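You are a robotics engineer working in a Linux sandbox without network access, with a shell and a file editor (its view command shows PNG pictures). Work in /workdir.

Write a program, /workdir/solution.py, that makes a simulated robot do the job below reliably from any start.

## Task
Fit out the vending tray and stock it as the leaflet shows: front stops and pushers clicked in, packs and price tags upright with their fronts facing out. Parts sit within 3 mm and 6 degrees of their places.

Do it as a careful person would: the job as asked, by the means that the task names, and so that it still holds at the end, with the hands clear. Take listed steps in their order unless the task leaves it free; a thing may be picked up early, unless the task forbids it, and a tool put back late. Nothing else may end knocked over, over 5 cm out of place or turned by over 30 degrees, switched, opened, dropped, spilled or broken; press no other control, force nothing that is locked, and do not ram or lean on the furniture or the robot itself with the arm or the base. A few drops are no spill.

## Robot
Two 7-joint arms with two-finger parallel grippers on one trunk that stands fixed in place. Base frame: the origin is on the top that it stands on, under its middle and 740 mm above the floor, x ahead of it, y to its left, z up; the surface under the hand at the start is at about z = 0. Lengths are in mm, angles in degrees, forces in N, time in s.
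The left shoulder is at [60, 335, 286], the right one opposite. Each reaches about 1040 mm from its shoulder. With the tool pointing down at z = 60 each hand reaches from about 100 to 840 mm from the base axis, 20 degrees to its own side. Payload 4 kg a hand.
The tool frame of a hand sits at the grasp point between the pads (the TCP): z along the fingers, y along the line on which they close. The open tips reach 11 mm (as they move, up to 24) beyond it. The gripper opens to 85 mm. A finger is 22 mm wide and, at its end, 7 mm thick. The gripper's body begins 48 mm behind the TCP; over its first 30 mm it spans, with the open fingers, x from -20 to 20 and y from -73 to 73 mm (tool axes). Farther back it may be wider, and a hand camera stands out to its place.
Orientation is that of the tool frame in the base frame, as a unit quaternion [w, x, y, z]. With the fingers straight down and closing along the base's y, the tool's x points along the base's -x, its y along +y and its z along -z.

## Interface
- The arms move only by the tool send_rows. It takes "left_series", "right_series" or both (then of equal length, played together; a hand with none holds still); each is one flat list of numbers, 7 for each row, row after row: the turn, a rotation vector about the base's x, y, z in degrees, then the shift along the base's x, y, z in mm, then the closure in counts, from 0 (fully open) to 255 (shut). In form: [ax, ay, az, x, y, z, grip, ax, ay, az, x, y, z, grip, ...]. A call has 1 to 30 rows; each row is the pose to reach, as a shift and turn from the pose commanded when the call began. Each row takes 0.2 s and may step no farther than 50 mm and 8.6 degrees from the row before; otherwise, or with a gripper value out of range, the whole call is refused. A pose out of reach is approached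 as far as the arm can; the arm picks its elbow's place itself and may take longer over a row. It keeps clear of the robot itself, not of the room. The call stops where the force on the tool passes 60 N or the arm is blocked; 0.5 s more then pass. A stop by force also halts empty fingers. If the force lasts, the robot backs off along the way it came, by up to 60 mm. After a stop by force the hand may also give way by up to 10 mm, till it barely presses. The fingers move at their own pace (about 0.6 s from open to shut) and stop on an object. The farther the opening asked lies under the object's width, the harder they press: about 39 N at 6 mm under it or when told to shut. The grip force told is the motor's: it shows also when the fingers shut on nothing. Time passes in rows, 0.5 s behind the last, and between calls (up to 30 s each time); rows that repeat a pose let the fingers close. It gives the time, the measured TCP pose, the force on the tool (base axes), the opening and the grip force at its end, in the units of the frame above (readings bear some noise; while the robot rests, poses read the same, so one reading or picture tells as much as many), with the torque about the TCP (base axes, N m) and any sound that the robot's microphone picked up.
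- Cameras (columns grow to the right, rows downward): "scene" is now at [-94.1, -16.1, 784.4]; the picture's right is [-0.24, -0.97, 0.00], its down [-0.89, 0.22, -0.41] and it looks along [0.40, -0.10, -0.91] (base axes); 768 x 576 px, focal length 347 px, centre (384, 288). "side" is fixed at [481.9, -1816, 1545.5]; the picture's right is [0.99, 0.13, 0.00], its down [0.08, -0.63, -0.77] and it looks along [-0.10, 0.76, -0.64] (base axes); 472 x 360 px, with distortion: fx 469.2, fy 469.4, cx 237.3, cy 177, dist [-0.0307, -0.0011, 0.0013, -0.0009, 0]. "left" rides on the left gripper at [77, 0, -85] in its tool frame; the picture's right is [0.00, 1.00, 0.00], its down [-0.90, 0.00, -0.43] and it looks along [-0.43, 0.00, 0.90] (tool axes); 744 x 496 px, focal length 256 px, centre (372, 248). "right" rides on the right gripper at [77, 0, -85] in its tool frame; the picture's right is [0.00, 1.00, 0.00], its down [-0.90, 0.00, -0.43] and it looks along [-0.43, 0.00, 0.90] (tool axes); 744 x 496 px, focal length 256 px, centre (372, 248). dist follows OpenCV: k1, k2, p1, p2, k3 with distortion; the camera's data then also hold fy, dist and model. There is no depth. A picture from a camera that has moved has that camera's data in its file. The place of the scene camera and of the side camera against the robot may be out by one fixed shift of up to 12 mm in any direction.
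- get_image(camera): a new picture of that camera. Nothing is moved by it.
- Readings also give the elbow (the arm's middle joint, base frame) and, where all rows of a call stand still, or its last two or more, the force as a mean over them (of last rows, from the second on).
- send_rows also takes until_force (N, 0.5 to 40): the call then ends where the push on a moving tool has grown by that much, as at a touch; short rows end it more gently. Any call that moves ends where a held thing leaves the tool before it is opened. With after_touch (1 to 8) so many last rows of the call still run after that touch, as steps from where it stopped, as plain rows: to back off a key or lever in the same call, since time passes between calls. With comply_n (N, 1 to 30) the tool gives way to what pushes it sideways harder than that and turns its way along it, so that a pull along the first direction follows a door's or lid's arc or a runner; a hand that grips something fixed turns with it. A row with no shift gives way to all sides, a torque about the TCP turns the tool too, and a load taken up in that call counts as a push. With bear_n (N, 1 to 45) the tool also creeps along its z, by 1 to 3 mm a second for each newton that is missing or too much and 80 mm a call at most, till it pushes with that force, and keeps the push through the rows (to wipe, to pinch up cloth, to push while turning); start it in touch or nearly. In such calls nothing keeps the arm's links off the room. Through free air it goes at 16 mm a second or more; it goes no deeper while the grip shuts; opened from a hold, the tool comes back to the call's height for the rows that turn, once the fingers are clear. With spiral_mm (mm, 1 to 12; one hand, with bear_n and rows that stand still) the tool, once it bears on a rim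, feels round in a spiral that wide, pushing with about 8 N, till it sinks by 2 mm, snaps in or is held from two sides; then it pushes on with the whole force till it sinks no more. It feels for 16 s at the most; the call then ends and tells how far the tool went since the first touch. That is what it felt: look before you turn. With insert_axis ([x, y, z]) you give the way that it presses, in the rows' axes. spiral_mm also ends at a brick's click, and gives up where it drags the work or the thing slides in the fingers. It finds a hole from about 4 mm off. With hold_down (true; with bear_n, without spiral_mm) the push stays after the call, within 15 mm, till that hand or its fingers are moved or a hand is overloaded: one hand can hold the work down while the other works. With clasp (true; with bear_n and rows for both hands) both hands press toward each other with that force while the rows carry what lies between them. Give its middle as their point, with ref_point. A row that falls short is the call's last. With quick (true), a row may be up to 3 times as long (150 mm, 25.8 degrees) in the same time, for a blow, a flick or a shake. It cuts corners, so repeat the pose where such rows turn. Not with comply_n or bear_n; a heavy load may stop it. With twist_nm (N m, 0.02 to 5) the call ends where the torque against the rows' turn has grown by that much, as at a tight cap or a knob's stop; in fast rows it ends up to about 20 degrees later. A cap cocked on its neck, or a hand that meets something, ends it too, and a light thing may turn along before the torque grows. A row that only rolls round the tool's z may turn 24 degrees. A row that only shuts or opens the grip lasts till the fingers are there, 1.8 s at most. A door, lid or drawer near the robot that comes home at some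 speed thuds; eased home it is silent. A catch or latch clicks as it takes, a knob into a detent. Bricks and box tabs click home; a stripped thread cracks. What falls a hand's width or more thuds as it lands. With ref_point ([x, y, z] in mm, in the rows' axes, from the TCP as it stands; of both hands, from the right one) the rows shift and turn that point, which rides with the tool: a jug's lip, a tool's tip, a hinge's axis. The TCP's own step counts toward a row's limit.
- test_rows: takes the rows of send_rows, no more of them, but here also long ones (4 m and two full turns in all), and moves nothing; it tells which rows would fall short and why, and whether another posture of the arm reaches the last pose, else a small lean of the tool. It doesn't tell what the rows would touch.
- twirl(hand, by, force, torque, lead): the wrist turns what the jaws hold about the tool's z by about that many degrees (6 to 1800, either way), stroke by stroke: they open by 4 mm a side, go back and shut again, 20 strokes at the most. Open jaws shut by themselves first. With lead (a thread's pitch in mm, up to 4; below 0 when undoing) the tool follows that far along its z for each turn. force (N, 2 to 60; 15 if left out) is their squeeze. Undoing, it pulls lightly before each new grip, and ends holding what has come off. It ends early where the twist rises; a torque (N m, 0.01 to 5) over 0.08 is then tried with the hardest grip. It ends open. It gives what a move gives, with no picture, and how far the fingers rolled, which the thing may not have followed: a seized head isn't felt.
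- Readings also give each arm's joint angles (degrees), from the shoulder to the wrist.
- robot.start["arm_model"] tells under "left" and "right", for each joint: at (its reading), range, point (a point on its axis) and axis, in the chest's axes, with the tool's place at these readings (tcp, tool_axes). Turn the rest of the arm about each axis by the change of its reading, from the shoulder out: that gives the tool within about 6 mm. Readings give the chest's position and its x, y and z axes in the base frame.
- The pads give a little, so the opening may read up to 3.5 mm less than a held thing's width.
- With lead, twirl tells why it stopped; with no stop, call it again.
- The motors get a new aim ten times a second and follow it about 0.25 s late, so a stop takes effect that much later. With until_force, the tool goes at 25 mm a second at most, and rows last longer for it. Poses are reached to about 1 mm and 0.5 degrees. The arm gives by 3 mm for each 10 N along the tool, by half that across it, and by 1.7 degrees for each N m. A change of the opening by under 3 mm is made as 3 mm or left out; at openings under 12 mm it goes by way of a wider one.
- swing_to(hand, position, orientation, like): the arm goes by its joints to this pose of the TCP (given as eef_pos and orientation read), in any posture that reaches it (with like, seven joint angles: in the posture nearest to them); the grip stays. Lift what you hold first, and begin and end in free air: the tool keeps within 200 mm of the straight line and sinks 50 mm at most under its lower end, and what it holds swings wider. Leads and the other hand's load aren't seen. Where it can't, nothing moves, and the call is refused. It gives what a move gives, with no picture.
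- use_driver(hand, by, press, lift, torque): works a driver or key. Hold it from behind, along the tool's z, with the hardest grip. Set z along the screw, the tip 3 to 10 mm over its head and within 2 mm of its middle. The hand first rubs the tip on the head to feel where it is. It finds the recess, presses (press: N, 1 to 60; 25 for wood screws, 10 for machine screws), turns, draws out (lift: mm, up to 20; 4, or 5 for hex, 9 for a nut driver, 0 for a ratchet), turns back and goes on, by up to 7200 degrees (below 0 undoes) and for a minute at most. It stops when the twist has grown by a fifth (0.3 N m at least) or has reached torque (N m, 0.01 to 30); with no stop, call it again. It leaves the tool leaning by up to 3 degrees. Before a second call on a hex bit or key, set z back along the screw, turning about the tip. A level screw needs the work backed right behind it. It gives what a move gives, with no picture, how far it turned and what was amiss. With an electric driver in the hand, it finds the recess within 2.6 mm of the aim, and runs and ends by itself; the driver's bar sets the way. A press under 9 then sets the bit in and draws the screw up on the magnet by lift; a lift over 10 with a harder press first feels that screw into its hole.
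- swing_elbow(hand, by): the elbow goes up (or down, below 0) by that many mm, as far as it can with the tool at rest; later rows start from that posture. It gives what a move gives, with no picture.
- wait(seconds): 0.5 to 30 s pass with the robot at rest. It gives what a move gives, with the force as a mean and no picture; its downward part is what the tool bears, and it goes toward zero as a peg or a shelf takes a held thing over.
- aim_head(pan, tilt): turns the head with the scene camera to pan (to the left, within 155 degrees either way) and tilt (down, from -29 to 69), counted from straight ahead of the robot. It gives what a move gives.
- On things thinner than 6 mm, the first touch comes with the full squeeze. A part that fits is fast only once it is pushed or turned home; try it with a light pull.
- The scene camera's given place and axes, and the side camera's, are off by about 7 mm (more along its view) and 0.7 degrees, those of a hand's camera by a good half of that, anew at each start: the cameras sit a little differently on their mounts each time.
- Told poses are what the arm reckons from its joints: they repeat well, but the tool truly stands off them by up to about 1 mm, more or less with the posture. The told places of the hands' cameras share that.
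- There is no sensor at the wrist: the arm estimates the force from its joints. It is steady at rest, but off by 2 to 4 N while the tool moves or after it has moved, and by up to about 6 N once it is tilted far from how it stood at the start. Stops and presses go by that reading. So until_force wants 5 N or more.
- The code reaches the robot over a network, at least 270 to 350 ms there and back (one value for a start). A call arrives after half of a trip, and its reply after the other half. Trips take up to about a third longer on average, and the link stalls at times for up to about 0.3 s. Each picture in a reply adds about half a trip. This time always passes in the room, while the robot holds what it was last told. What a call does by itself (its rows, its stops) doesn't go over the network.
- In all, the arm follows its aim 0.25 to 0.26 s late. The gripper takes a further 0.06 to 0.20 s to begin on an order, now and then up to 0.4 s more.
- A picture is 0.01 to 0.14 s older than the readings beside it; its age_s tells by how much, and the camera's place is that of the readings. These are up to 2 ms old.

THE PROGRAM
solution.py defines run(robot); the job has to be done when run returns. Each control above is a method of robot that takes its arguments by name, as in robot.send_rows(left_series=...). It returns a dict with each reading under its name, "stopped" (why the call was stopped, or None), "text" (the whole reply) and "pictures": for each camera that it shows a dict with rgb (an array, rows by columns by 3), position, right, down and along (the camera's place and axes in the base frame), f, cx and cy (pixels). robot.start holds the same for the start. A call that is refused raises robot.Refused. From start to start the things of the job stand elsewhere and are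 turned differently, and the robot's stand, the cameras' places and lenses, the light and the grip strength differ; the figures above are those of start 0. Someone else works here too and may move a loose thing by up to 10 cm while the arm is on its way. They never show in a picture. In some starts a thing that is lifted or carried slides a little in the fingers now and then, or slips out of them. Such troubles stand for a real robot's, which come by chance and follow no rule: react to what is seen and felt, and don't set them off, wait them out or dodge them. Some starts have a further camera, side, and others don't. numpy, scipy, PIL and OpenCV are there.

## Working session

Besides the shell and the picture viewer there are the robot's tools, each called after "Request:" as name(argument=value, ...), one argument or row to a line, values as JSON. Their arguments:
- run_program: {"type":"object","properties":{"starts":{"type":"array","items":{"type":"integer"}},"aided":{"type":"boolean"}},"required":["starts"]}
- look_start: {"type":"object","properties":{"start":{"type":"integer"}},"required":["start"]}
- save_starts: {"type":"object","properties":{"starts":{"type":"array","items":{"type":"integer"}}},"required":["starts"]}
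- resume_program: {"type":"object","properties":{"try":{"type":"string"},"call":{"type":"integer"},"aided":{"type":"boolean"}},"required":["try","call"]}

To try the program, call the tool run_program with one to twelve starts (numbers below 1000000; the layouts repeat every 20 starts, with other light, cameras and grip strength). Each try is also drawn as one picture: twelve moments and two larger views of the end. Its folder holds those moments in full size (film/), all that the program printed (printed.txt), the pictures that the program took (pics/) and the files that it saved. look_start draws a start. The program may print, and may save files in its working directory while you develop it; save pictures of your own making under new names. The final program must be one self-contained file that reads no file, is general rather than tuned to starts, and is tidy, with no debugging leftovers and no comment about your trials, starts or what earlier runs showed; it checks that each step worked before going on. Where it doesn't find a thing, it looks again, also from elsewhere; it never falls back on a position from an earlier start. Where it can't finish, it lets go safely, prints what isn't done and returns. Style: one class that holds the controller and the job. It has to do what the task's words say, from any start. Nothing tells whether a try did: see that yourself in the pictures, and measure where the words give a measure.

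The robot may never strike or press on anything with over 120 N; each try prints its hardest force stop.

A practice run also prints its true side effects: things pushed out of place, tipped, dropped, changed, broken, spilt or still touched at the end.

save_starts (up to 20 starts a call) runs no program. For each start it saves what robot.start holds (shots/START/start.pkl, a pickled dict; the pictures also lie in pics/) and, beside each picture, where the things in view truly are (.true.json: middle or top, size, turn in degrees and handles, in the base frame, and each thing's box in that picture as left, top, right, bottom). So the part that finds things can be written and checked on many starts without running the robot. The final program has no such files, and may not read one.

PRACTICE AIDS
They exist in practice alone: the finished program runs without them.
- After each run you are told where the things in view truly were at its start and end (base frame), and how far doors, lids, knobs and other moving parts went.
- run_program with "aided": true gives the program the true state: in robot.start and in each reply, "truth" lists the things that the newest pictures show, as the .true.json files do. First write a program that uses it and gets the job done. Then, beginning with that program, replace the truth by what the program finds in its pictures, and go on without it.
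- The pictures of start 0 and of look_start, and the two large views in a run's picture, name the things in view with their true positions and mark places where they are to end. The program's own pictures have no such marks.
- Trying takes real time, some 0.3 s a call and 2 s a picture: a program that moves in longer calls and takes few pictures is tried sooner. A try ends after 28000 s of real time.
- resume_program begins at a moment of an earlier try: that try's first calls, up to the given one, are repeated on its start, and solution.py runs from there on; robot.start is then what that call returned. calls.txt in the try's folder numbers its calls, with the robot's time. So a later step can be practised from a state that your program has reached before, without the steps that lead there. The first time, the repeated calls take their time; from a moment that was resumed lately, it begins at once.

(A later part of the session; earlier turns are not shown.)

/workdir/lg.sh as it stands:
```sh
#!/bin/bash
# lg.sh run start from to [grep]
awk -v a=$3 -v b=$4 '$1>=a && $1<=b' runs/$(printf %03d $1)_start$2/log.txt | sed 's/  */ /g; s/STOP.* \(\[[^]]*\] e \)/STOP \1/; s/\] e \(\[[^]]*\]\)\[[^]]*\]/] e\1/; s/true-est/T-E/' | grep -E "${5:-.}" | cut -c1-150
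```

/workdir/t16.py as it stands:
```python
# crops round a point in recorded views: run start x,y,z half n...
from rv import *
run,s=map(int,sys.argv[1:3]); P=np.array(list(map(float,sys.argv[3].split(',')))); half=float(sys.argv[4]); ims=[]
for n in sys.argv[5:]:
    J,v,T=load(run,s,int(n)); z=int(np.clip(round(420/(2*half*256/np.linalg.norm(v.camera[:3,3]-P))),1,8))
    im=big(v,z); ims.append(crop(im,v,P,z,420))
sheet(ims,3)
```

Request:
run_program(
  starts=[80,82,83,84,86,87,88,90,92,95,97,99],
)

```text
start 80: the program ran to its end; ended at 1882 s after 854 calls; force stops 0; side effects: none; picture: runs/018_start80/film.png
truly, at the start (base frame, mm): lane divider middle [342.0, 252.0, 2.0], turned 88.0 degrees; lane divider middle [348.0, 177.0, 24.0], turned -90.0 degrees; lane divider middle [348.0, 143.0, 24.0], turned -90.0 degrees; lane divider middle [360.0, 73.0, 6.0], turned 128.0 degrees; price tag middle [413.0, -175.0, 20.0], turned -90.0 degrees; small battery pack middle [164.0, -353.0, 37.0], turned -111.0 degrees; small battery pack middle [138.0, -277.0, 37.0], turned -56.0 degrees; price tag middle [413.0, -25.0, 20.0], turned -90.0 degrees; wall charger pack middle [435.0, -387.0, 53.0], turned -58.0 degrees; price tag middle [413.0, -100.0, 20.0], turned -90.0 degrees; data cable pack middle [424.0, -280.0, 37.0], turned -96.0 degrees; data cable pack middle [310.0, -362.0, 37.0], turned -131.0 degrees; front stop middle [162.0, 125.0, 3.0], turned 72.0 degrees; lane pusher middle [278.0, 308.0, 25.0], turned -86.0 degrees; front stop middle [207.0, 211.0, 15.0], turned -65.0 degrees; lane pusher middle [395.0, 295.0, 25.0], turned -119.0 degrees
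truly, at the end (base frame, mm): lane divider middle [277.0, 0.0, 32.0], turned 90.0 degrees; lane divider middle [278.0, -140.0, 32.0], turned -90.0 degrees; lane divider middle [278.0, -200.0, 32.0], turned -90.0 degrees; lane divider middle [277.0, -61.0, 32.0], turned -90.0 degrees; price tag middle [185.0, -31.0, 28.0], turned -90.0 degrees; small battery pack middle [237.0, -30.0, 49.0], turned -91.0 degrees; small battery pack middle [263.0, -30.0, 49.0], turned -91.0 degrees; price tag middle [185.0, -100.0, 28.0], turned -90.0 degrees; wall charger pack middle [250.0, -100.0, 65.0], turned -90.0 degrees; price tag middle [185.0, -170.0, 28.0], turned -90.0 degrees; data cable pack middle [262.0, -170.0, 49.0], turned -90.0 degrees; data cable pack middle [235.0, -170.0, 49.0], turned -90.0 degrees; front stop middle [213.0, -170.0, 27.0], turned -90.0 degrees; front stop middle [213.0, -30.0, 27.0], turned -90.0 degrees; front stop middle [213.0, -100.0, 27.0], turned -90.0 degrees; purple sweet jar middle [68.0, 880.0, 31.0], turned 24.0 degrees
white divider at x -8, y 100: the pusher left the hand
blue front stop at x -72, y 70: a pusher is not where it was
blue front stop at x -72, y 70: the pusher left the hand
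orange pusher at x 6, y 70: the pusher left the hand
orange pusher at x 6, y -70: the taking hand met something
purple small pack at x -49, y 70: the small pack left the hand
white divider at x -8, y 100: it does not sit right
white divider at x -8, y 100: a divider is not where it was
white divider at x -8, y 100: a divider is not where it was
white divider at x -8, y 100: a divider is not where it was
The tray is fitted out and stocked.
cpu 419 clock 1881.6

start 82: the program ran to its end; ended at 1015 s after 516 calls; force stops 0; side effects: none; picture: runs/018_start82/film.png
truly, at the start (base frame, mm): lane divider middle [398.0, 211.0, 24.0], turned -90.0 degrees; lane divider middle [398.0, 177.0, 24.0], turned -90.0 degrees; lane divider middle [398.0, 143.0, 24.0], turned -90.0 degrees; lane divider middle [412.0, 69.0, 5.0], turned -90.0 degrees; price tag middle [463.0, -175.0, 20.0], turned -90.0 degrees; small battery pack middle [156.0, -217.0, 37.0], turned -53.0 degrees; small battery pack middle [197.0, -388.0, 37.0], turned -52.0 degrees; price tag middle [463.0, -25.0, 20.0], turned -90.0 degrees; wall charger pack middle [403.0, -480.0, 53.0], turned -79.0 degrees; price tag middle [463.0, -100.0, 20.0], turned -90.0 degrees; data cable pack middle [471.0, -294.0, 37.0], turned -149.0 degrees; data cable pack middle [390.0, -391.0, 37.0], turned 126.0 degrees; front stop middle [165.0, -2.0, 3.0], turned 11.0 degrees; lane pusher middle [344.0, 324.0, 25.0], turned -115.0 degrees; front stop middle [159.0, 74.0, 15.0], turned -78.0 degrees; lane pusher middle [500.0, 252.0, 25.0], turned -108.0 degrees
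truly, at the end (base frame, mm): lane divider middle [326.0, -201.0, 32.0], turned 90.0 degrees; lane divider middle [327.0, -60.0, 32.0], turned -90.0 degrees; lane divider middle [327.0, -141.0, 32.0], turned 90.0 degrees; lane divider middle [327.0, 0.0, 32.0], turned -90.0 degrees; price tag middle [234.0, -30.0, 28.0], turned -90.0 degrees; small battery pack middle [313.0, -31.0, 49.0], turned -90.0 degrees; small battery pack middle [286.0, -30.0, 49.0], turned -91.0 degrees; price tag middle [235.0, -100.0, 28.0], turned -90.0 degrees; wall charger pack middle [300.0, -101.0, 65.0], turned -90.0 degrees; price tag middle [235.0, -170.0, 28.0], turned -90.0 degrees; data cable pack middle [313.0, -170.0, 49.0], turned -90.0 degrees; data cable pack middle [286.0, -169.0, 49.0], turned -90.0 degrees; front stop middle [263.0, -171.0, 27.0], turned -90.0 degrees; lane pusher middle [341.0, -101.0, 37.0], turned -90.0 degrees; front stop middle [263.0, -101.0, 27.0], turned -90.0 degrees; lane pusher middle [341.0, -31.0, 37.0], turned -90.0 degrees
The tray is fitted out and stocked.
cpu 164 clock 1015.1

start 83: the program ran to its end; ended at 1810 s after 875 calls; force stops 0; side effects: none; picture: runs/018_start83/film.png
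truly, at the start (base frame, mm): lane divider middle [330.0, 193.0, 20.0], turned -87.0 degrees; lane divider middle [348.0, 127.0, 24.0], turned -90.0 degrees; lane divider middle [346.0, 22.0, 20.0], turned -91.0 degrees; lane divider middle [348.0, 59.0, 24.0], turned -90.0 degrees; price tag middle [413.0, -225.0, 20.0], turned -90.0 degrees; small battery pack middle [198.0, -377.0, 37.0], turned 170.0 degrees; small battery pack middle [143.0, -384.0, 37.0], turned -90.0 degrees; price tag middle [413.0, -75.0, 20.0], turned -90.0 degrees; wall charger pack middle [443.0, -496.0, 53.0], turned -80.0 degrees; price tag middle [413.0, -150.0, 20.0], turned -90.0 degrees; data cable pack middle [322.0, -377.0, 37.0], turned -110.0 degrees; data cable pack middle [226.0, -464.0, 37.0], turned -113.0 degrees; front stop middle [135.0, 31.0, 15.0], turned -85.0 degrees; lane pusher middle [290.0, 275.0, 25.0], turned -95.0 degrees; front stop middle [212.0, 98.0, 3.0], turned -1.0 degrees; lane pusher middle [380.0, 286.0, 25.0], turned -74.0 degrees
truly, at the end (base frame, mm): lane divider middle [278.0, -51.0, 32.0], turned -90.0 degrees; lane divider middle [277.0, -250.0, 32.0], turned 90.0 degrees; lane divider middle [277.0, -191.0, 32.0], turned -90.0 degrees; lane divider middle [278.0, -111.0, 32.0], turned 90.0 degrees; price tag middle [185.0, -80.0, 28.0], turned -90.0 degrees; small battery pack middle [264.0, -81.0, 49.0], turned -90.0 degrees; small battery pack middle [236.0, -80.0, 49.0], turned -90.0 degrees; price tag middle [185.0, -150.0, 28.0], turned -90.0 degrees; wall charger pack middle [250.0, -151.0, 65.0], turned -90.0 degrees; price tag middle [185.0, -221.0, 28.0], turned -90.0 degrees; data cable pack middle [264.0, -220.0, 49.0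], turned -90.0 degrees; data cable pack middle [237.0, -221.0, 49.0], turned -90.0 degrees; front stop middle [214.0, -80.0, 27.0], turned -90.0 degrees; lane pusher middle [291.0, -150.0, 37.0], turned -90.0 degrees; front stop middle [213.0, -150.0, 27.0], turned -90.0 degrees; lane pusher middle [291.0, -80.0, 37.0], turned -90.0 degrees
white divider at x -8, y -40: the divider left the hand
white divider at x -8, y 40: the divider left the hand
red price tag at x -100, y 0: the price tag left the hand
teal price tag at x -100, y -70: the price tag left the hand
teal price tag at x -100, y -70: the price tag left the hand
teal price tag at x -100, y -70: the price tag left the hand
teal price tag at x -100, y -70: the price tag left the hand
The tray is fitted out and stocked.
cpu 319 clock 1810.2

start 84: the program ran to its end; ended at 1443 s after 704 calls; force stops 0; side effects: none; picture: runs/018_start84/film.png
truly, at the start (base frame, mm): lane divider middle [357.0, 346.0, 20.0], turned -95.0 degrees; lane divider middle [342.0, 277.0, 24.0], turned -90.0 degrees; lane divider middle [348.0, 243.0, 24.0], turned -90.0 degrees; lane divider middle [348.0, 209.0, 24.0], turned -90.0 degrees; price tag middle [413.0, -75.0, 20.0], turned -90.0 degrees; small battery pack middle [162.0, -224.0, 37.0], turned -94.0 degrees; small battery pack middle [237.0, -289.0, 37.0], turned -79.0 degrees; price tag middle [413.0, 75.0, 20.0], turned -90.0 degrees; wall charger pack middle [332.0, -396.0, 53.0], turned -78.0 degrees; price tag middle [413.0, 0.0, 20.0], turned -90.0 degrees; data cable pack middle [404.0, -190.0, 37.0], turned -77.0 degrees; data cable pack middle [411.0, -273.0, 37.0], turned -125.0 degrees; front stop middle [208.0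, 211.0, 3.0], turned -87.0 degrees; lane pusher middle [296.0, 432.0, 25.0], turned -103.0 degrees; front stop middle [177.0, 332.0, 3.0], turned -121.0 degrees; lane pusher middle [512.0, 299.0, 25.0], turned -105.0 degrees
truly, at the end (base frame, mm): lane divider middle [277.0, 39.0, 32.0], turned 90.0 degrees; lane divider middle [277.0, 100.0, 32.0], turned -90.0 degrees; lane divider middle [277.0, -40.0, 32.0], turned 90.0 degrees; lane divider middle [277.0, -101.0, 32.0], turned 90.0 degrees; price tag middle [185.0, 70.0, 28.0], turned -90.0 degrees; small battery pack middle [237.0, 70.0, 49.0], turned -90.0 degrees; small battery pack middle [263.0, 69.0, 49.0], turned -90.0 degrees; price tag middle [184.0, -1.0, 28.0], turned -90.0 degrees; wall charger pack middle [250.0, 0.0, 65.0], turned -90.0 degrees; price tag middle [184.0, -71.0, 28.0], turned 90.0 degrees; data cable pack middle [264.0, -70.0, 49.0], turned -90.0 degrees; data cable pack middle [237.0, -70.0, 49.0], turned -90.0 degrees; front stop middle [213.0, 0.0, 27.0], turned -90.0 degrees; lane pusher middle [291.0, 0.0, 37.0], turned -90.0 degrees; front stop middle [213.0, -70.0, 27.0], turned -90.0 degrees; lane pusher middle [291.0, 70.0, 37.0], turned -90.0 degrees
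purple price tag at x -100, y 70: the price tag left the hand
teal price tag at x -100, y -70: the price tag left the hand
red large pack at x -36, y 0: the large pack left the hand
purple small pack at x -22, y 70: it does not sit right
The tray is fitted out and stocked.
cpu 255 clock 1443.1

start 86: the program ran to its end; ended at 1536 s after 692 calls; force stops 0; side effects: none; picture: runs/018_start86/film.png
truly, at the start (base frame, mm): lane divider middle [429.0, 298.0, 20.0], turned -91.0 degrees; lane divider middle [398.0, 227.0, 24.0], turned -90.0 degrees; lane divider middle [398.0, 193.0, 24.0], turned -90.0 degrees; lane divider middle [398.0, 159.0, 24.0], turned -90.0 degrees; price tag middle [463.0, -125.0, 20.0], turned -90.0 degrees; small battery pack middle [146.0, -172.0, 37.0], turned -107.0 degrees; small battery pack middle [254.0, -280.0, 37.0], turned -94.0 degrees; price tag middle [463.0, 25.0, 20.0], turned -90.0 degrees; wall charger pack middle [432.0, -344.0, 53.0], turned -107.0 degrees; price tag middle [463.0, -50.0, 20.0], turned -90.0 degrees; data cable pack middle [428.0, -248.0, 37.0], turned -58.0 degrees; data cable pack middle [298.0, -369.0, 37.0], turned -84.0 degrees; front stop middle [237.0, 144.0, 3.0], turned -156.0 degrees; lane pusher middle [236.0, 317.0, 25.0], turned -82.0 degrees; front stop middle [219.0, 249.0, 15.0], turned -82.0 degrees; lane pusher middle [421.0, 376.0, 25.0], turned -66.0 degrees
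truly, at the end (base frame, mm): lane divider middle [327.0, 50.0, 32.0], turned 90.0 degrees; lane divider middle [327.0, -90.0, 32.0], turned -90.0 degrees; lane divider middle [327.0, -10.0, 32.0], turned -90.0 degrees; lane divider middle [328.0, -150.0, 32.0], turned -90.0 degrees; price tag middle [234.0, 19.0, 28.0], turned -90.0 degrees; small battery pack middle [313.0, 20.0, 49.0], turned -90.0 degrees; small battery pack middle [286.0, 20.0, 49.0], turned -90.0 degrees; price tag middle [235.0, -51.0, 28.0], turned -90.0 degrees; wall charger pack middle [300.0, -50.0, 65.0], turned -90.0 degrees; price tag middle [235.0, -120.0, 28.0], turned -90.0 degrees; data cable pack middle [314.0, -120.0, 49.0], turned -90.0 degrees; data cable pack middle [285.0, -120.0, 49.0], turned -90.0 degrees; front stop middle [263.0, -50.0, 27.0], turned -89.0 degrees; lane pusher middle [341.0, -50.0, 37.0], turned -90.0 degrees; front stop middle [263.0, 20.0, 27.0], turned -90.0 degrees; lane pusher middle [341.0, 20.0, 37.0], turned -90.0 degrees
blue front stop at x -72, y 0: the front stop left the hand
blue front stop at x -72, y 0: the front stop cannot be grasped where it is
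teal price tag at x -100, y -70: the price tag left the hand
red large pack at x -36, y 0: the large pack left the hand
The tray is fitted out and stocked.
cpu 256 clock 1535.4

start 87: the program ran to its end; ended at 1097 s after 528 calls; force stops 0; side effects: none; picture: runs/018_start87/film.png
truly, at the start (base frame, mm): lane divider middle [410.0, 249.0, 2.0], turned 73.0 degrees; lane divider middle [398.0, 177.0, 24.0], turned -90.0 degrees; lane divider middle [398.0, 143.0, 24.0], turned -90.0 degrees; lane divider middle [398.0, 109.0, 24.0], turned -90.0 degrees; price tag middle [463.0, -175.0, 20.0], turned -90.0 degrees; small battery pack middle [236.0, -325.0, 37.0], turned -79.0 degrees; small battery pack middle [290.0, -349.0, 37.0], turned -110.0 degrees; price tag middle [463.0, -25.0, 20.0], turned -90.0 degrees; wall charger pack middle [351.0, -503.0, 53.0], turned -96.0 degrees; price tag middle [463.0, -100.0, 20.0], turned -90.0 degrees; data cable pack middle [388.0, -330.0, 37.0], turned -84.0 degrees; data cable pack middle [455.0, -322.0, 37.0], turned -117.0 degrees; front stop middle [171.0, 67.0, 3.0], turned -109.0 degrees; lane pusher middle [238.0, 320.0, 25.0], turned -70.0 degrees; front stop middle [262.0, 203.0, 15.0], turned -74.0 degrees; lane pusher middle [572.0, 175.0, 25.0], turned -114.0 degrees
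truly, at the end (base frame, mm): lane divider middle [328.0, 0.0, 32.0], turned 90.0 degrees; lane divider middle [327.0, -200.0, 32.0], turned 90.0 degrees; lane divider middle [328.0, -60.0, 32.0], turned 90.0 degrees; lane divider middle [327.0, -140.0, 32.0], turned -90.0 degrees; price tag middle [235.0, -30.0, 28.0], turned -90.0 degrees; small battery pack middle [313.0, -30.0, 49.0], turned -91.0 degrees; small battery pack middle [287.0, -30.0, 49.0], turned -90.0 degrees; price tag middle [235.0, -100.0, 28.0], turned -90.0 degrees; wall charger pack middle [299.0, -100.0, 65.0], turned -90.0 degrees; price tag middle [235.0, -170.0, 28.0], turned -90.0 degrees; data cable pack middle [286.0, -170.0, 49.0], turned -90.0 degrees; data cable pack middle [315.0, -169.0, 49.0], turned -90.0 degrees; front stop middle [263.0, -170.0, 27.0], turned -90.0 degrees; lane pusher middle [341.0, -100.0, 37.0], turned -90.0 degrees; front stop middle [263.0, -30.0, 27.0], turned -90.0 degrees; lane pusher middle [341.0, -30.0, 37.0], turned -89.0 degrees
teal small pack at x -22, y -70: the small pack left the hand
The tray is fitted out and stocked.
cpu 185 clock 1096.9

start 88: the program ran to its end; ended at 1010 s after 492 calls; force stops 0; side effects: none; picture: runs/018_start88/film.png
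truly, at the start (base frame, mm): lane divider middle [401.0, 402.0, 2.0], turned 87.0 degrees; lane divider middle [398.0, 327.0, 24.0], turned -90.0 degrees; lane divider middle [398.0, 293.0, 24.0], turned -90.0 degrees; lane divider middle [398.0, 259.0, 24.0], turned -90.0 degrees; price tag middle [463.0, -25.0, 20.0], turned -90.0 degrees; small battery pack middle [202.0, -166.0, 37.0], turned -120.0 degrees; small battery pack middle [286.0, -185.0, 37.0], turned -90.0 degrees; price tag middle [463.0, 125.0, 20.0], turned -90.0 degrees; wall charger pack middle [424.0, -213.0, 53.0], turned -84.0 degrees; price tag middle [463.0, 50.0, 20.0], turned -90.0 degrees; data cable pack middle [335.0, -162.0, 37.0], turned -88.0 degrees; data cable pack middle [342.0, -257.0, 37.0], turned -106.0 degrees; front stop middle [208.0, 252.0, 15.0], turned -80.0 degrees; lane pusher middle [367.0, 462.0, 25.0], turned -87.0 degrees; front stop middle [154.0, 297.0, 15.0], turned -112.0 degrees; lane pusher middle [435.0, 445.0, 25.0], turned -86.0 degrees
truly, at the end (base frame, mm): lane divider middle [327.0, 151.0, 32.0], turned 90.0 degrees; lane divider middle [327.0, 90.0, 32.0], turned 90.0 degrees; lane divider middle [328.0, 10.0, 32.0], turned -90.0 degrees; lane divider middle [327.0, -50.0, 32.0], turned 90.0 degrees; price tag middle [235.0, 121.0, 28.0], turned -90.0 degrees; small battery pack middle [285.0, 121.0, 49.0], turned -90.0 degrees; small battery pack middle [315.0, 120.0, 49.0], turned -90.0 degrees; price tag middle [234.0, 50.0, 28.0], turned -90.0 degrees; wall charger pack middle [300.0, 50.0, 65.0], turned -90.0 degrees; price tag middle [234.0, -20.0, 28.0], turned -90.0 degrees; data cable pack middle [314.0, -20.0, 49.0], turned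 -91.0 degrees; data cable pack middle [286.0, -20.0, 49.0], turned -90.0 degrees; front stop middle [263.0, 120.0, 27.0], turned -90.0 degrees; lane pusher middle [341.0, 120.0, 37.0], turned -91.0 degrees; front stop middle [263.0, -20.0, 27.0], turned -90.0 degrees; lane pusher middle [341.0, 50.0, 37.0], turned -90.0 degrees
The tray is fitted out and stocked.
cpu 167 clock 1010.0

start 90: the program ran to its end; ended at 1340 s after 620 calls; force stops 0; side effects: none; picture: runs/018_start90/film.png
truly, at the start (base frame, mm): lane divider middle [348.0, 261.0, 24.0], turned -90.0 degrees; lane divider middle [348.0, 227.0, 24.0], turned -90.0 degrees; lane divider middle [348.0, 193.0, 24.0], turned -90.0 degrees; lane divider middle [348.0, 159.0, 24.0], turned -90.0 degrees; price tag middle [413.0, -125.0, 20.0], turned -90.0 degrees; small battery pack middle [108.0, -128.0, 37.0], turned -66.0 degrees; small battery pack middle [173.0, -340.0, 37.0], turned -77.0 degrees; price tag middle [413.0, 25.0, 20.0], turned -90.0 degrees; wall charger pack middle [403.0, -391.0, 53.0], turned -102.0 degrees; price tag middle [413.0, -50.0, 20.0], turned -90.0 degrees; data cable pack middle [276.0, -254.0, 37.0], turned -91.0 degrees; data cable pack middle [386.0, -309.0, 37.0], turned -68.0 degrees; front stop middle [251.0, 121.0, 4.0], turned -39.0 degrees; lane pusher middle [429.0, 345.0, 25.0], turned -79.0 degrees; front stop middle [178.0, 277.0, 15.0], turned -60.0 degrees; lane pusher middle [498.0, 270.0, 25.0], turned -96.0 degrees
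truly, at the end (base frame, mm): lane divider middle [277.0, 50.0, 32.0], turned -90.0 degrees; lane divider middle [277.0, -10.0, 32.0], turned -90.0 degrees; lane divider middle [277.0, -90.0, 32.0], turned -90.0 degrees; lane divider middle [277.0, -150.0, 32.0], turned -90.0 degrees; price tag middle [184.0, 19.0, 28.0], turned -90.0 degrees; small battery pack middle [264.0, 20.0, 49.0], turned -90.0 degrees; small battery pack middle [233.0, 20.0, 49.0], turned -90.0 degrees; price tag middle [184.0, -50.0, 28.0], turned -90.0 degrees; wall charger pack middle [249.0, -51.0, 65.0], turned -90.0 degrees; price tag middle [184.0, -121.0, 28.0], turned -90.0 degrees; data cable pack middle [263.0, -120.0, 49.0], turned -90.0 degrees; data cable pack middle [235.0, -120.0, 49.0], turned -90.0 degrees; front stop middle [213.0, -120.0, 27.0], turned -90.0 degrees; lane pusher middle [290.0, -50.0, 37.0], turned -90.0 degrees; front stop middle [213.0, -50.0, 27.0], turned -90.0 degrees; lane pusher middle [290.0, 20.0, 37.0], turned -90.0 degrees
blue front stop at x -72, y 0: the front stop left the hand
teal price tag at x -100, y -70: the price tag left the hand
teal price tag at x -100, y -70: the price tag left the hand
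purple small pack at x -49, y 70: the small pack left the hand
The tray is fitted out and stocked.
cpu 238 clock 1339.5

start 92: the program ran to its end; ended at 1660 s after 791 calls; force stops 0; side effects: none; picture: runs/018_start92/film.png
truly, at the start (base frame, mm): lane divider middle [298.0, 287.0, 20.0], turned -94.0 degrees; lane divider middle [298.0, 227.0, 24.0], turned -90.0 degrees; lane divider middle [298.0, 193.0, 24.0], turned -90.0 degrees; lane divider middle [338.0, 122.0, 20.0], turned -91.0 degrees; price tag middle [363.0, -125.0, 20.0], turned -90.0 degrees; small battery pack middle [115.0, -251.0, 37.0], turned -112.0 degrees; small battery pack middle [303.0, -301.0, 37.0], turned -98.0 degrees; price tag middle [363.0, 25.0, 20.0], turned -90.0 degrees; wall charger pack middle [354.0, -427.0, 53.0], turned -102.0 degrees; price tag middle [363.0, -50.0, 20.0], turned -90.0 degrees; data cable pack middle [339.0, -227.0, 37.0], turned -149.0 degrees; data cable pack middle [160.0, -324.0, 37.0], turned -58.0 degrees; front stop middle [161.0, 164.0, 15.0], turned -104.0 degrees; lane pusher middle [135.0, 239.0, 25.0], turned -74.0 degrees; front stop middle [183.0, 296.0, 15.0], turned -103.0 degrees; lane pusher middle [447.0, 251.0, 25.0], turned -102.0 degrees
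truly, at the end (base frame, mm): lane divider middle [228.0, -151.0, 32.0], turned -90.0 degrees; lane divider middle [228.0, -91.0, 32.0], turned -90.0 degrees; lane divider middle [228.0, -10.0, 32.0], turned -90.0 degrees; lane divider middle [228.0, 50.0, 32.0], turned 90.0 degrees; price tag middle [135.0, 19.0, 28.0], turned -90.0 degrees; small battery pack middle [186.0, 20.0, 49.0], turned -90.0 degrees; small battery pack middle [214.0, 20.0, 49.0], turned -90.0 degrees; price tag middle [135.0, -51.0, 28.0], turned -90.0 degrees; wall charger pack middle [200.0, -50.0, 65.0], turned -90.0 degrees; price tag middle [135.0, -120.0, 28.0], turned -90.0 degrees; data cable pack middle [213.0, -120.0, 49.0], turned -90.0 degrees; data cable pack middle [186.0, -121.0, 49.0], turned -90.0 degrees; front stop middle [163.0, 20.0, 27.0], turned -90.0 degrees; lane pusher middle [241.0, -50.0, 37.0], turned -90.0 degrees; front stop middle [163.0, -50.0, 27.0], turned -89.0 degrees; lane pusher middle [241.0, 20.0, 37.0], turned -90.0 degrees
white divider at x -8, y -100: the divider left the hand
white divider at x -8, y -100: the divider left the hand
white divider at x -8, y -40: the divider left the hand
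white divider at x -8, y 100: the fingers closed to 30.4 mm on a divider 40 mm wide
white divider at x -8, y 100: the divider left the hand
blue front stop at x -72, y -70: the front stop left the hand
blue front stop at x -72, y -70: the front stop left the hand
teal small pack at x -49, y -70: no clear way for the left hand
teal small pack at x -49, y -70: the small pack left the hand
teal small pack at x -49, y -70: the small pack left the hand
The tray is fitted out and stocked.
cpu 335 clock 1659.5

start 95: the program ran to its end; ended at 1284 s after 598 calls; force stops 0; side effects: none; picture: runs/018_start95/film.png
truly, at the start (base frame, mm): lane divider middle [407.0, 234.0, 20.0], turned -93.0 degrees; lane divider middle [398.0, 177.0, 24.0], turned -90.0 degrees; lane divider middle [409.0, 82.0, 20.0], turned -89.0 degrees; lane divider middle [398.0, 109.0, 24.0], turned -90.0 degrees; price tag middle [463.0, -175.0, 20.0], turned -90.0 degrees; small battery pack middle [240.0, -305.0, 37.0], turned -83.0 degrees; small battery pack middle [149.0, -323.0, 37.0], turned -85.0 degrees; price tag middle [463.0, -25.0, 20.0], turned -90.0 degrees; wall charger pack middle [527.0, -423.0, 53.0], turned -105.0 degrees; price tag middle [463.0, -100.0, 20.0], turned -90.0 degrees; data cable pack middle [408.0, -314.0, 37.0], turned 165.0 degrees; data cable pack middle [312.0, -303.0, 37.0], turned -81.0 degrees; front stop middle [143.0, -35.0, 3.0], turned -111.0 degrees; lane pusher middle [485.0, 281.0, 25.0], turned -58.0 degrees; front stop middle [153.0, 194.0, 15.0], turned -115.0 degrees; lane pusher middle [559.0, 251.0, 25.0], turned -83.0 degrees
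truly, at the end (base frame, mm): lane divider middle [328.0, -199.0, 32.0], turned 90.0 degrees; lane divider middle [328.0, 1.0, 32.0], turned -90.0 degrees; lane divider middle [328.0, -60.0, 32.0], turned -90.0 degrees; lane divider middle [328.0, -139.0, 32.0], turned -90.0 degrees; price tag middle [236.0, -29.0, 28.0], turned -90.0 degrees; small battery pack middle [314.0, -30.0, 49.0], turned -90.0 degrees; small battery pack middle [289.0, -29.0, 49.0], turned -90.0 degrees; price tag middle [235.0, -100.0, 28.0], turned -90.0 degrees; wall charger pack middle [300.0, -100.0, 65.0], turned -90.0 degrees; price tag middle [236.0, -169.0, 28.0], turned -90.0 degrees; data cable pack middle [314.0, -168.0, 49.0], turned -90.0 degrees; data cable pack middle [286.0, -169.0, 49.0], turned -90.0 degrees; front stop middle [264.0, -169.0, 27.0], turned -90.0 degrees; lane pusher middle [341.0, -29.0, 37.0], turned -90.0 degrees; front stop middle [264.0, -29.0, 27.0], turned -90.0 degrees; lane pusher middle [341.0, -99.0, 37.0], turned -90.0 degrees
white divider at x -8, y 100: the divider left the hand
purple small pack at x -49, y 70: no clear way for the left hand
purple small pack at x -49, y 70: the fingers met something on their way down
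purple small pack at x -49, y 70: the left hand fell short of its pose
purple small pack at x -49, y 70: no clear way for the left hand
The tray is fitted out and stocked.
cpu 221 clock 1284.2

start 97: the program ran to its end; ended at 1026 s after 514 calls; force stops 0; side effects: none; picture: runs/018_start97/film.png
truly, at the start (base frame, mm): lane divider middle [349.0, 333.0, 20.0], turned -90.0 degrees; lane divider middle [348.0, 277.0, 24.0], turned -90.0 degrees; lane divider middle [348.0, 243.0, 24.0], turned -90.0 degrees; lane divider middle [359.0, 168.0, 5.0], turned -90.0 degrees; price tag middle [413.0, -75.0, 20.0], turned -90.0 degrees; small battery pack middle [145.0, -199.0, 37.0], turned -85.0 degrees; small battery pack middle [142.0, -266.0, 37.0], turned -150.0 degrees; price tag middle [413.0, 75.0, 20.0], turned -90.0 degrees; wall charger pack middle [459.0, -379.0, 53.0], turned 31.0 degrees; price tag middle [413.0, 0.0, 20.0], turned -90.0 degrees; data cable pack middle [234.0, -212.0, 37.0], turned -74.0 degrees; data cable pack middle [306.0, -214.0, 37.0], turned -82.0 degrees; front stop middle [114.0, 85.0, 3.0], turned -81.0 degrees; lane pusher middle [325.0, 416.0, 25.0], turned -84.0 degrees; front stop middle [167.0, 211.0, 15.0], turned -87.0 degrees; lane pusher middle [461.0, 296.0, 25.0], turned -98.0 degrees
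truly, at the end (base frame, mm): lane divider middle [278.0, 39.0, 32.0], turned -90.0 degrees; lane divider middle [277.0, -40.0, 32.0], turned 90.0 degrees; lane divider middle [278.0, -100.0, 32.0], turned -90.0 degrees; lane divider middle [277.0, 100.0, 32.0], turned -90.0 degrees; price tag middle [185.0, 70.0, 28.0], turned -90.0 degrees; small battery pack middle [264.0, 70.0, 49.0], turned -90.0 degrees; small battery pack middle [236.0, 70.0, 49.0], turned -90.0 degrees; price tag middle [185.0, -1.0, 28.0], turned -90.0 degrees; wall charger pack middle [251.0, 0.0, 65.0], turned -90.0 degrees; price tag middle [185.0, -70.0, 28.0], turned -90.0 degrees; data cable pack middle [264.0, -70.0, 49.0], turned -90.0 degrees; data cable pack middle [237.0, -70.0, 49.0], turned -90.0 degrees; front stop middle [214.0, 0.0, 27.0], turned -90.0 degrees; lane pusher middle [291.0, 0.0, 37.0], turned -90.0 degrees; front stop middle [214.0, 70.0, 27.0], turned -90.0 degrees; lane pusher middle [291.0, 70.0, 37.0], turned -90.0 degrees
The tray is fitted out and stocked.
cpu 176 clock 1025.4

start 99: the program ran to its end; ended at 981 s after 484 calls; force stops 0; side effects: none; picture: runs/018_start99/film.png
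truly, at the start (base frame, mm): lane divider middle [462.0, 297.0, 2.0], turned 100.0 degrees; lane divider middle [398.0, 227.0, 24.0], turned -90.0 degrees; lane divider middle [398.0, 193.0, 24.0], turned -90.0 degrees; lane divider middle [398.0, 131.0, 20.0], turned -84.0 degrees; price tag middle [463.0, -125.0, 20.0], turned -90.0 degrees; small battery pack middle [162.0, -187.0, 37.0], turned -138.0 degrees; small battery pack middle [165.0, -344.0, 37.0], turned -58.0 degrees; price tag middle [463.0, 25.0, 20.0], turned -90.0 degrees; wall charger pack middle [393.0, -454.0, 53.0], turned -56.0 degrees; price tag middle [463.0, -50.0, 20.0], turned -90.0 degrees; data cable pack middle [402.0, -284.0, 37.0], turned -14.0 degrees; data cable pack middle [241.0, -325.0, 37.0], turned 175.0 degrees; front stop middle [151.0, 59.0, 3.0], turned -150.0 degrees; lane pusher middle [359.0, 359.0, 25.0], turned -88.0 degrees; front stop middle [163.0, 205.0, 15.0], turned -90.0 degrees; lane pusher middle [419.0, 367.0, 25.0], turned -118.0 degrees
truly, at the end (base frame, mm): lane divider middle [327.0, 50.0, 32.0], turned 90.0 degrees; lane divider middle [328.0, -11.0, 32.0], turned -90.0 degrees; lane divider middle [328.0, -91.0, 32.0], turned -90.0 degrees; lane divider middle [328.0, -151.0, 32.0], turned -90.0 degrees; price tag middle [235.0, 20.0, 28.0], turned -90.0 degrees; small battery pack middle [313.0, 19.0, 49.0], turned -89.0 degrees; small battery pack middle [287.0, 19.0, 49.0], turned -90.0 degrees; price tag middle [235.0, -50.0, 28.0], turned -90.0 degrees; wall charger pack middle [300.0, -51.0, 65.0], turned -90.0 degrees; price tag middle [235.0, -121.0, 28.0], turned -90.0 degrees; data cable pack middle [285.0, -120.0, 49.0],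 turned -90.0 degrees; data cable pack middle [313.0, -121.0, 49.0], turned -90.0 degrees; front stop middle [264.0, -121.0, 27.0], turned -90.0 degrees; lane pusher middle [341.0, -121.0, 37.0], turned -90.0 degrees; front stop middle [264.0, -51.0, 27.0], turned -90.0 degrees; lane pusher middle [341.0, 19.0, 37.0], turned -90.0 degrees
The tray is fitted out and stocked.
cpu 171 clock 980.4
```

```bash
cd /workdir && grep -nE "== fill|!!" runs/018_start84/log.txt | sed 's/  */ /g' | grep -E "teal price|purple small|large|!!" | cut -c1-100; t=$(grep "== fill \['teal price" runs/018_start84/log.txt | head -1 | awk '{print int($1)}'); ./lg.sh 18 84 $t $((t+150)) 'note teal price|FIT|!!|- (put|search|hand|move)|plan|look|OK' | cut -c1-100; grep "FIT teal price" runs/018_start84/log.txt | cut -c1-90
```

```text
503: 749.4 !! send the price tag left the hand
608: 859.9 == fill ['teal price tag at x -100, y -70'] call 413
623: 880.6 !! send the price tag left the hand
624: 880.6 == fill ['teal price tag at x -100, y -70'] call 425
685: 963.5 == fill ['teal price tag at x -100, y -70'] call 466
758:1066.0 == fill ['purple small pack at x -22, y 70'] call 517
790:1104.3 == fill ['purple small pack at x -49, y 70'] call 538
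883:1227.4 == fill ['red large pack at x -36, y 0'] call 603
894:1249.2 !! send the large pack left the hand
895:1249.2 == fill ['red large pack at x -36, y 0'] call 612
969:1346.0 == fill ['purple small pack at x -22, y 70'] call 656
1000:1384.1 == fill ['red large pack at x -36, y 0'] call 678
 859.9 look 65 right call 413 [ 22 38 -60 115 43 52 -15]
 859.9 FIT red price tag m0.87 sh0.79 L1 [-1. -0.4 0. ] 0.5 
 859.9 OK red price tag at x -100, y 0
 859.9 plan right 0.9 [412.5 -0.3 47.2] lean 0 open 18 cpu 0.9
 859.9 plan right 0.4 [412.5 -0.3 47.2] lean 0 open 18 cpu 0.9
 865.2 look 66 right call 416 [ 9 48 -60 92 44 67 9]
 865.2 note teal price tag [413.4 -0.2 20.1] 0v t0 m0.87 sh0.93 L0 
 865.2 plan right -0.3 [413.4 -0.2 47.2] lean 0 open 18 cpu 0.9
 869.1 look 67 right call 419 [ 11 51 -57 94 48 62 8]
 869.1 note teal price tag [413.4 0.3 20.1] 0v t0 m0.87 sh0.92 L0 
 869.1 plan right -0.3 [413.4 0.3 47.2] lean 0 open 18 cpu 0.9
 880.6 !! send the price tag left the hand
 883.6 - search
 885.6 look 68 right call 429 [ 1 39 -68 95 38 72 14]
 885.6 note teal price tag [454.4 -10.7 2. ] 1v t90 m0.86 sh1.00 L0 
 890.1 look 69 right call 432 [ 13 47 -52 80 38 71 -9]
 890.1 note teal price tag [453. -10.2 1.9] 2v t83 m0.90 sh1.00 L0 
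 895.5 look 70 right call 435 [ 17 38 -31 86 21 62 -82]
 895.5 note teal price tag [452.8 -9.6 2. ] 3v t90 m0.86 sh1.00 L0 
 895.5 plan right 6.7 handed [459.3 -5. 22.7] lean 0 open 56 cpu 0.3
 895.5 plan right 1.4 [459.3 -5. 22.7] lean 0 open 56 cpu 0.1
 901.5 look 71 right call 438 [ 14 45 -46 85 34 65 -30]
 901.5 note teal price tag [452.9 -9.4 2.1] 3v t85 m0.88 sh1.00 L0 
 901.5 plan right 5.7 handed [459.4 -4.7 22.7] lean 0 open 56 cpu 0.2
 905.2 look 72 right call 441 [ 15 50 -43 89 39 57 -34]
 905.2 note teal price tag [453. -9.3 1.2] 3v t87 m0.88 sh1.00 L0 
 910.0 look 73 right call 444 [ 14 45 -46 81 33 68 -34]
 910.0 note teal price tag [452.8 -9.4 2. ] 3v t90 m0.86 sh1.00 L0 
 917.1 look 74 right call 447 [ 2 57 -81 94 57 80 90]
 917.1 note teal price tag [453.4 -9.5 2. ] 4v t90 m0.84 sh1.00 L0 
 920.8 look 75 right call 449 [ 2 57 -81 94 57 80 90]
 920.8 note teal price tag [453.4 -9.5 2. ] 4v t90 m0.84 sh1.00 L0 
 920.8 plan right 6.7 handed [456.6 -7.2 22.7] lean 0 open 56 cpu 0.3
 928.9 look 76 right call 452 [ 13 45 -47 86 35 65 -31]
 928.9 note teal price tag [453.5 -9.5 2. ] 4v t90 m0.85 sh1.00 L0 
 928.9 plan right 5.6 handed [456.7 -7.2 22.7] lean 0 open 56 cpu 0.2
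 932.9 look 77 right call 455 [ 15 50 -43 90 39 56 -34]
 932.9 note teal price tag [453.4 -9.4 2. ] 4v t90 m0.83 sh1.00 L0 
 932.9 plan right 5.6 handed [456.6 -7. 22.7] lean 0 open 56 cpu 0.2
 947.1 - put_down
 963.5 plan right 6.5 handed [ 523.8 -321. 22.7] lean 0 open 56 cpu 0.2
 972.6 look 78 right call 470 [-37 50 -68 96 50 70 76]
 972.6 note teal price tag [ 524.6 -322.1 1.8] 0v t96 m0.86 sh1.00 L0 
 972.6 plan right 5.5 handed [ 524.6 -322.1 22.7] lean 0 open 56 cpu 0.2
 976.0 look 79 right call 473 [-34 55 -62 99 56 62 72]
 976.0 note teal price tag [ 524.7 -322.4 0.3] 0v t92 m0.82 sh1.00 L0 
 984.2 look 80 right call 476 [-17 33 -24 92 15 58 -72]
 984.2 note teal price tag [ 523.3 -320. 2. ] 0v t90 m0.84 sh1.00 L0 
 991.9 look 81 right call 479 [-33 47 -71 98 47 70 70]
 991.9 note teal price tag [ 524.5 -322.3 1.9] 0v t94 m0.87 sh1.00 L0 
 999.6 look 82 right call 482 [-17 33 -25 93 15 58 -72]
 999.6 note teal price tag [ 523.7 -320.3 2.5] 0v t85 m0.81 sh1.00 L0 
 999.6 plan right 5.7 handed [ 525.7 -323.8 22.7] lean 0 open 56 cpu 0.1
1002.7 look 83 right call 485 [-15 34 -24 96 16 54 -75]
1002.7 note teal price tag [ 523.5 -320.4 2. ] 0v t84 m0.85 sh1.00 L0 
1002.7 plan right 5.6 handed [ 523.5 -320.4 22.7] lean 0 open 56 cpu 0.2
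1005.4 look 84 right call 488 [-13 40 -22 100 20 44 -79]
1005.4 note teal price tag [ 523.6 -320. 0.3] 0v t88 m0.83 sh1.00 L0 
1005.4 plan right 5.6 handed [ 523.6 -320. 22.7] lean 0 open 56 cpu 0.2
1066.0   FIT teal price tag m0.80 sh0.79 L1 [-0.4 -0.5 -0. ] 0.0 
1264.5   FIT teal price tag m0.84 sh0.79 L2 [ 0.3 -0.3  0. ] 0.2 
1433.8   FIT teal price tag m0.87 sh0.82 L2 [ 0.5 -0.5  0. ] 0.2 
```

```bash
cd /workdir && export OMP_NUM_THREADS=1 && grep " look " runs/018_start84/log.txt | tail -2 | cut -c1-60; n=$(grep " look " runs/018_start84/log.txt | tail -2 | awk '{print $3}' | tr '\n' ' '); python3 t16.py 18 84 184,-35,30 70 $n 70; grep -E "FIT purple small|!!" runs/018_start95/log.txt | cut -c1-100; echo; grep -E "FIT purple small|!!" runs/018_start90/log.txt | cut -c1-100 | tail -9
```

```text
1427.3 look 122 right call 699 [ 13  33 -64 102  32  66 -88]
1433.8 look 123 right call 702 [  18   62 -105  109   59   9
 274.7 !! send the divider left the hand
 837.0   FIT purple small pack m0.74 sh1.00 L4 [-0.6 -0.5 -0. ] 0.1 
 837.0 !! pick no clear way for the left hand
 872.8   FIT purple small pack m0.74 sh0.95 L7 [-0.6 -0.3 -0. ] 0.1 
 888.7 !! pick the fingers met something on their way down
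 895.0 !! view_of the left hand fell short of its pose
 935.0   FIT purple small pack m0.73 sh0.95 L6 [-0.7 -0.6 -0. ] 0.1 
 957.9 !! pick no clear way for the left hand
1012.5   FIT purple small pack m0.72 sh0.95 L7 [-0.2 -0.5  0. ] 0.1 
1124.3   FIT purple small pack m0.63 sh0.93 L3 [ 0.7 -0.   0. ] 0.3 
1275.9   FIT purple small pack m0.68 sh0.79 L2 [ 0.2 -0.2 -0. ] 0.2 
1275.9   FIT purple small pack m0.68 sh0.90 L2 [ 0.6  0.3 -0. ] 0.1 

 383.6 !! send the front stop left the hand
 867.6 !! send the price tag left the hand
 939.7 !! send the price tag left the hand
1073.1   FIT purple small pack m0.71 sh1.00 L4 [ 0.2 -0.1 -0. ] 0.1 
1095.0 !! send the small pack left the hand
1111.6   FIT purple small pack m0.74 sh0.94 L6 [ 0.6 -0.2  0. ] 0.1 
1162.0   FIT purple small pack m0.67 sh0.58 L1 [-1.9  0.3  0. ] 0.2 
1330.5   FIT purple small pack m0.78 sh0.80 L2 [ 0.1  0.4 -0. ] 0.3 
1330.5   FIT purple small pack m0.73 sh0.87 L2 [-1.6  0.1 -0. ] 0.2 
```

View /workdir/pics/a.png

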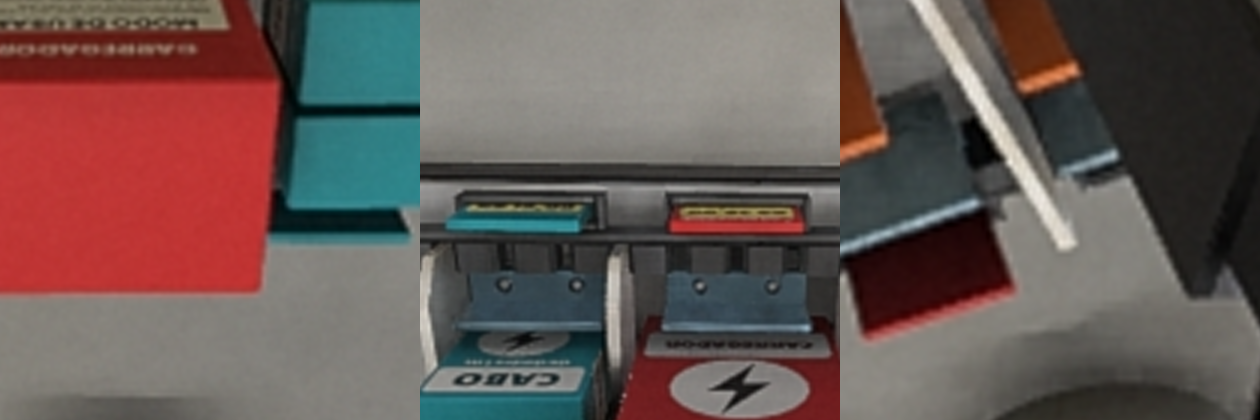

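```bash
cd /workdir && export OMP_NUM_THREADS=1 && ./lg.sh 18 95 837 1125 'note purple small|FIT purple small|!!|- (put|search|hand|move|unw)|plan|look|OK|test|STOP|LOW' | cut -c1-135
```

```text
 837.0 look 68 left call 415 [ 53 32 -7 93 4 55 118]
 837.0 FIT purple small pack m0.74 sh1.00 L4 [-0.6 -0.5 -0. ] 0.1 
 837.0 OK purple small pack at x -22, y 70
 837.0 plan left 3.8 [ 144.2 -323.4 81.6] lean 15 open 64 cpu 0.9
 837.0 plan left 0.6 [ 156.2 -322.3 72.7] lean 15 open 64 cpu 0.9
 837.0 test l 24 [ 144.2 -323.4 145. ] left hand would fall short: row 24 (row 24: the arm would meet the other arm; short by 5.0 mm an
 837.0 test l 24 [ 144.2 -323.4 145. ] left hand would fall short: row 24 (row 24: the arm would meet the other arm; short by 6.0 mm an
 837.0 test l 24 [ 144.2 -323.4 145. ] left hand would fall short: row 24 (row 24: the arm would meet the other arm; short by 5.0 mm an
 837.0 test l 24 [ 144.2 -323.4 145. ] left hand would fall short: row 24 (row 24: the arm would meet the other arm; short by 5.0 mm an
 837.0 !! pick no clear way for the left hand
 837.0 - search
 837.0 - unwind
 866.3 look 69 left call 425 [ 30 43 -64 88 39 74 81]
 872.8 look 70 left call 428 [ 47 33 -17 82 10 67 -66]
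 872.8 FIT purple small pack m0.74 sh0.95 L7 [-0.6 -0.3 -0. ] 0.1 
 872.8 plan left 6.8 [ 144.2 -323.4 81.6] lean 15 open 64 cpu 1.0
 872.8 plan left 1.3 [ 158.7 -322.1 71.9] lean 30 open 64 cpu 0.9
 872.8 test l 8 [ 144.2 -323.4 145. ] left hand would fall short: row 8 (row 8: the arm would meet the other arm; short by 3.0 mm and 0
 880.1 look 71 left call 432 [ 70 60 -20 42 2 81 -85]
 880.1 note purple small pack [ 148.5 -323.1 37. ] 0v t0 m0.86 sh1.00 L6 
 880.1 plan left 5.5 [ 145.9 -323.4 81.6] lean 15 open 64 cpu 0.9
 883.6 look 72 left call 434 [ 69 60 -20 44 2 79 -86]
 883.6 note purple small pack [ 147.8 -323.5 37. ] 0v t0 m0.85 sh1.00 L7 
 883.6 plan left 5.5 [ 145.3 -323.7 81.6] lean 15 open 64 cpu 0.9
 888.7 !! pick the fingers met something on their way down
 890.3 - search
 895.0 !! view_of the left hand fell short of its pose
 895.0 - search
 895.0 - unwind
 918.6 look 73 left call 446 [ 30 43 -64 89 39 74 81]
 935.0 look 74 right call 452 [ -8 28 -67 109 29 62 -71]
 935.0 FIT purple small pack m0.73 sh0.95 L6 [-0.7 -0.6 -0. ] 0.1 
 953.1 look 75 left call 458 [ 69 61 -31 38 27 86 -88]
 953.1 note purple small pack [ 148.3 -323.4 37. ] 1v t0 m0.81 sh1.00 L5 
 955.9 look 76 left call 460 [ 70 60 -31 38 27 86 -88]
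 955.9 note purple small pack [ 148.1 -323.4 37. ] 1v t0 m0.78 sh1.00 L4 
 957.9 look 77 left call 462 [ 70 60 -31 38 27 86 -88]
 957.9 note purple small pack [ 148.1 -323.4 37. ] 1v t0 m0.80 sh1.00 L4 
 957.9 plan left 9.5 [ 145.6 -323.6 81.6] lean 15 open 64 cpu 1.4
 957.9 plan left 0.8 [ 160.1 -322.3 71.9] lean 30 open 64 cpu 0.9
 957.9 - move_aside
 957.9 plan left 0.8 [ 160.1 -322.3 71.9] lean 30 open 64 cpu 0.9
 957.9 !! pick no clear way for the left hand
 957.9 - search
 957.9 - unwind
 996.9 look 78 left call 468 [ 30 43 -64 89 40 74 81]
1012.5 look 79 right call 474 [ -7 28 -66 109 29 62 -70]
1012.5 FIT purple small pack m0.72 sh0.95 L7 [-0.2 -0.5 0. ] 0.1 
1029.1 look 80 left call 480 [ 70 61 -30 38 26 86 -88]
1029.1 note purple small pack [ 148.4 -323.6 37. ] 1v t0 m0.80 sh1.00 L5 
1031.2 look 81 left call 482 [ 70 61 -30 38 26 86 -87]
1031.2 note purple small pack [ 148.2 -323.3 37. ] 1v t0 m0.81 sh1.00 L5 
1033.8 look 82 left call 484 [ 70 61 -30 38 26 86 -88]
1033.8 note purple small pack [ 148.5 -323.3 37. ] 1v t0 m0.80 sh1.00 L5 
1033.8 plan left 9.5 [ 146. -323.5 81.6] lean 15 open 64 cpu 1.2
1033.8 plan right 2.0 [ 167. -321.7 25.9] lean 45 open 64 cpu 0.9
1033.8 - move_aside
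1033.8 plan right 2.0 [ 167. -321.7 25.9] lean 45 open 64 cpu 0.9
1055.5 look 83 right call 490 [-42 73 -90 127 33 91 106]
1055.5 note purple small pack [ 146.9 -322.9 36.9] 2v t3 m0.86 sh1.00 L4 
1055.5 plan right 0.5 [ 165.5 -321.3 25.9] lean 45 open 64 cpu 0.9
1060.0 look 84 right call 493 [-41 81 -82 128 44 88 104]
1060.0 note purple small pack [ 145.8 -322.7 37.4] 2v t5 m0.85 sh1.00 L4 
1060.0 plan right 0.5 [ 164.4 -321.1 35.9] lean 45 open 64 cpu 0.9
1070.0 - put_down
1081.0 r 28 7 STOP [ 367. -436.2 36.1] e[ 0.7 -0.2 24.6] F [-1.9 1. 1.5] g 50.0 18.5
1084.3 plan right 0.6 [ 376.2 -420. 72.1] lean 0 open 64 cpu 1.1
1091.5 look 85 right call 506 [-66 37 -74 120 44 56 28]
1091.5 note purple small pack [ 375.1 -421.7 37. ] 0v t0 m0.75 sh1.00 L4 
1091.5 plan right -0.4 [ 375.1 -421.7 72.1] lean 0 open 64 cpu 1.0
1094.9 look 86 right call 509 [-65 40 -72 122 48 55 25]
1094.9 note purple small pack [ 374.8 -421.9 37. ] 0v t0 m0.74 sh1.00 L4 
1094.9 plan right -0.4 [ 374.8 -421.9 72.1] lean 0 open 64 cpu 1.0
1110.4 look 87 right call 516 [ 4 51 -85 110 53 74 73] HELD 
1119.5 r 28 7 STOP [286. -29. 88.1] e[ 0.3 -0.3 8.9] F [0.5 0.4 2.7] g 50.0 17.7
1119.5 LOW [ 0.3 -0.3 3.9]
1124.3 look 88 right call 524 [ -3 50 -87 118 54 71 73]
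1124.3 FIT purple small pack m0.63 sh0.93 L3 [ 0.7 -0. 0. ] 0.3 
1124.3 OK purple small pack at x -49, y 70
1124.3 plan right 0.5 [ 408.1 -313.7 79.1] lean 0 open 64 cpu 1.3
1124.3 plan right 1.3 [ 311.6 -301.6 79.1] lean 0 open 64 cpu 1.0
1124.3 plan right 0.4 [ 408.1 -313.7 74.7] lean 0 open 39 cpu 1.3
```

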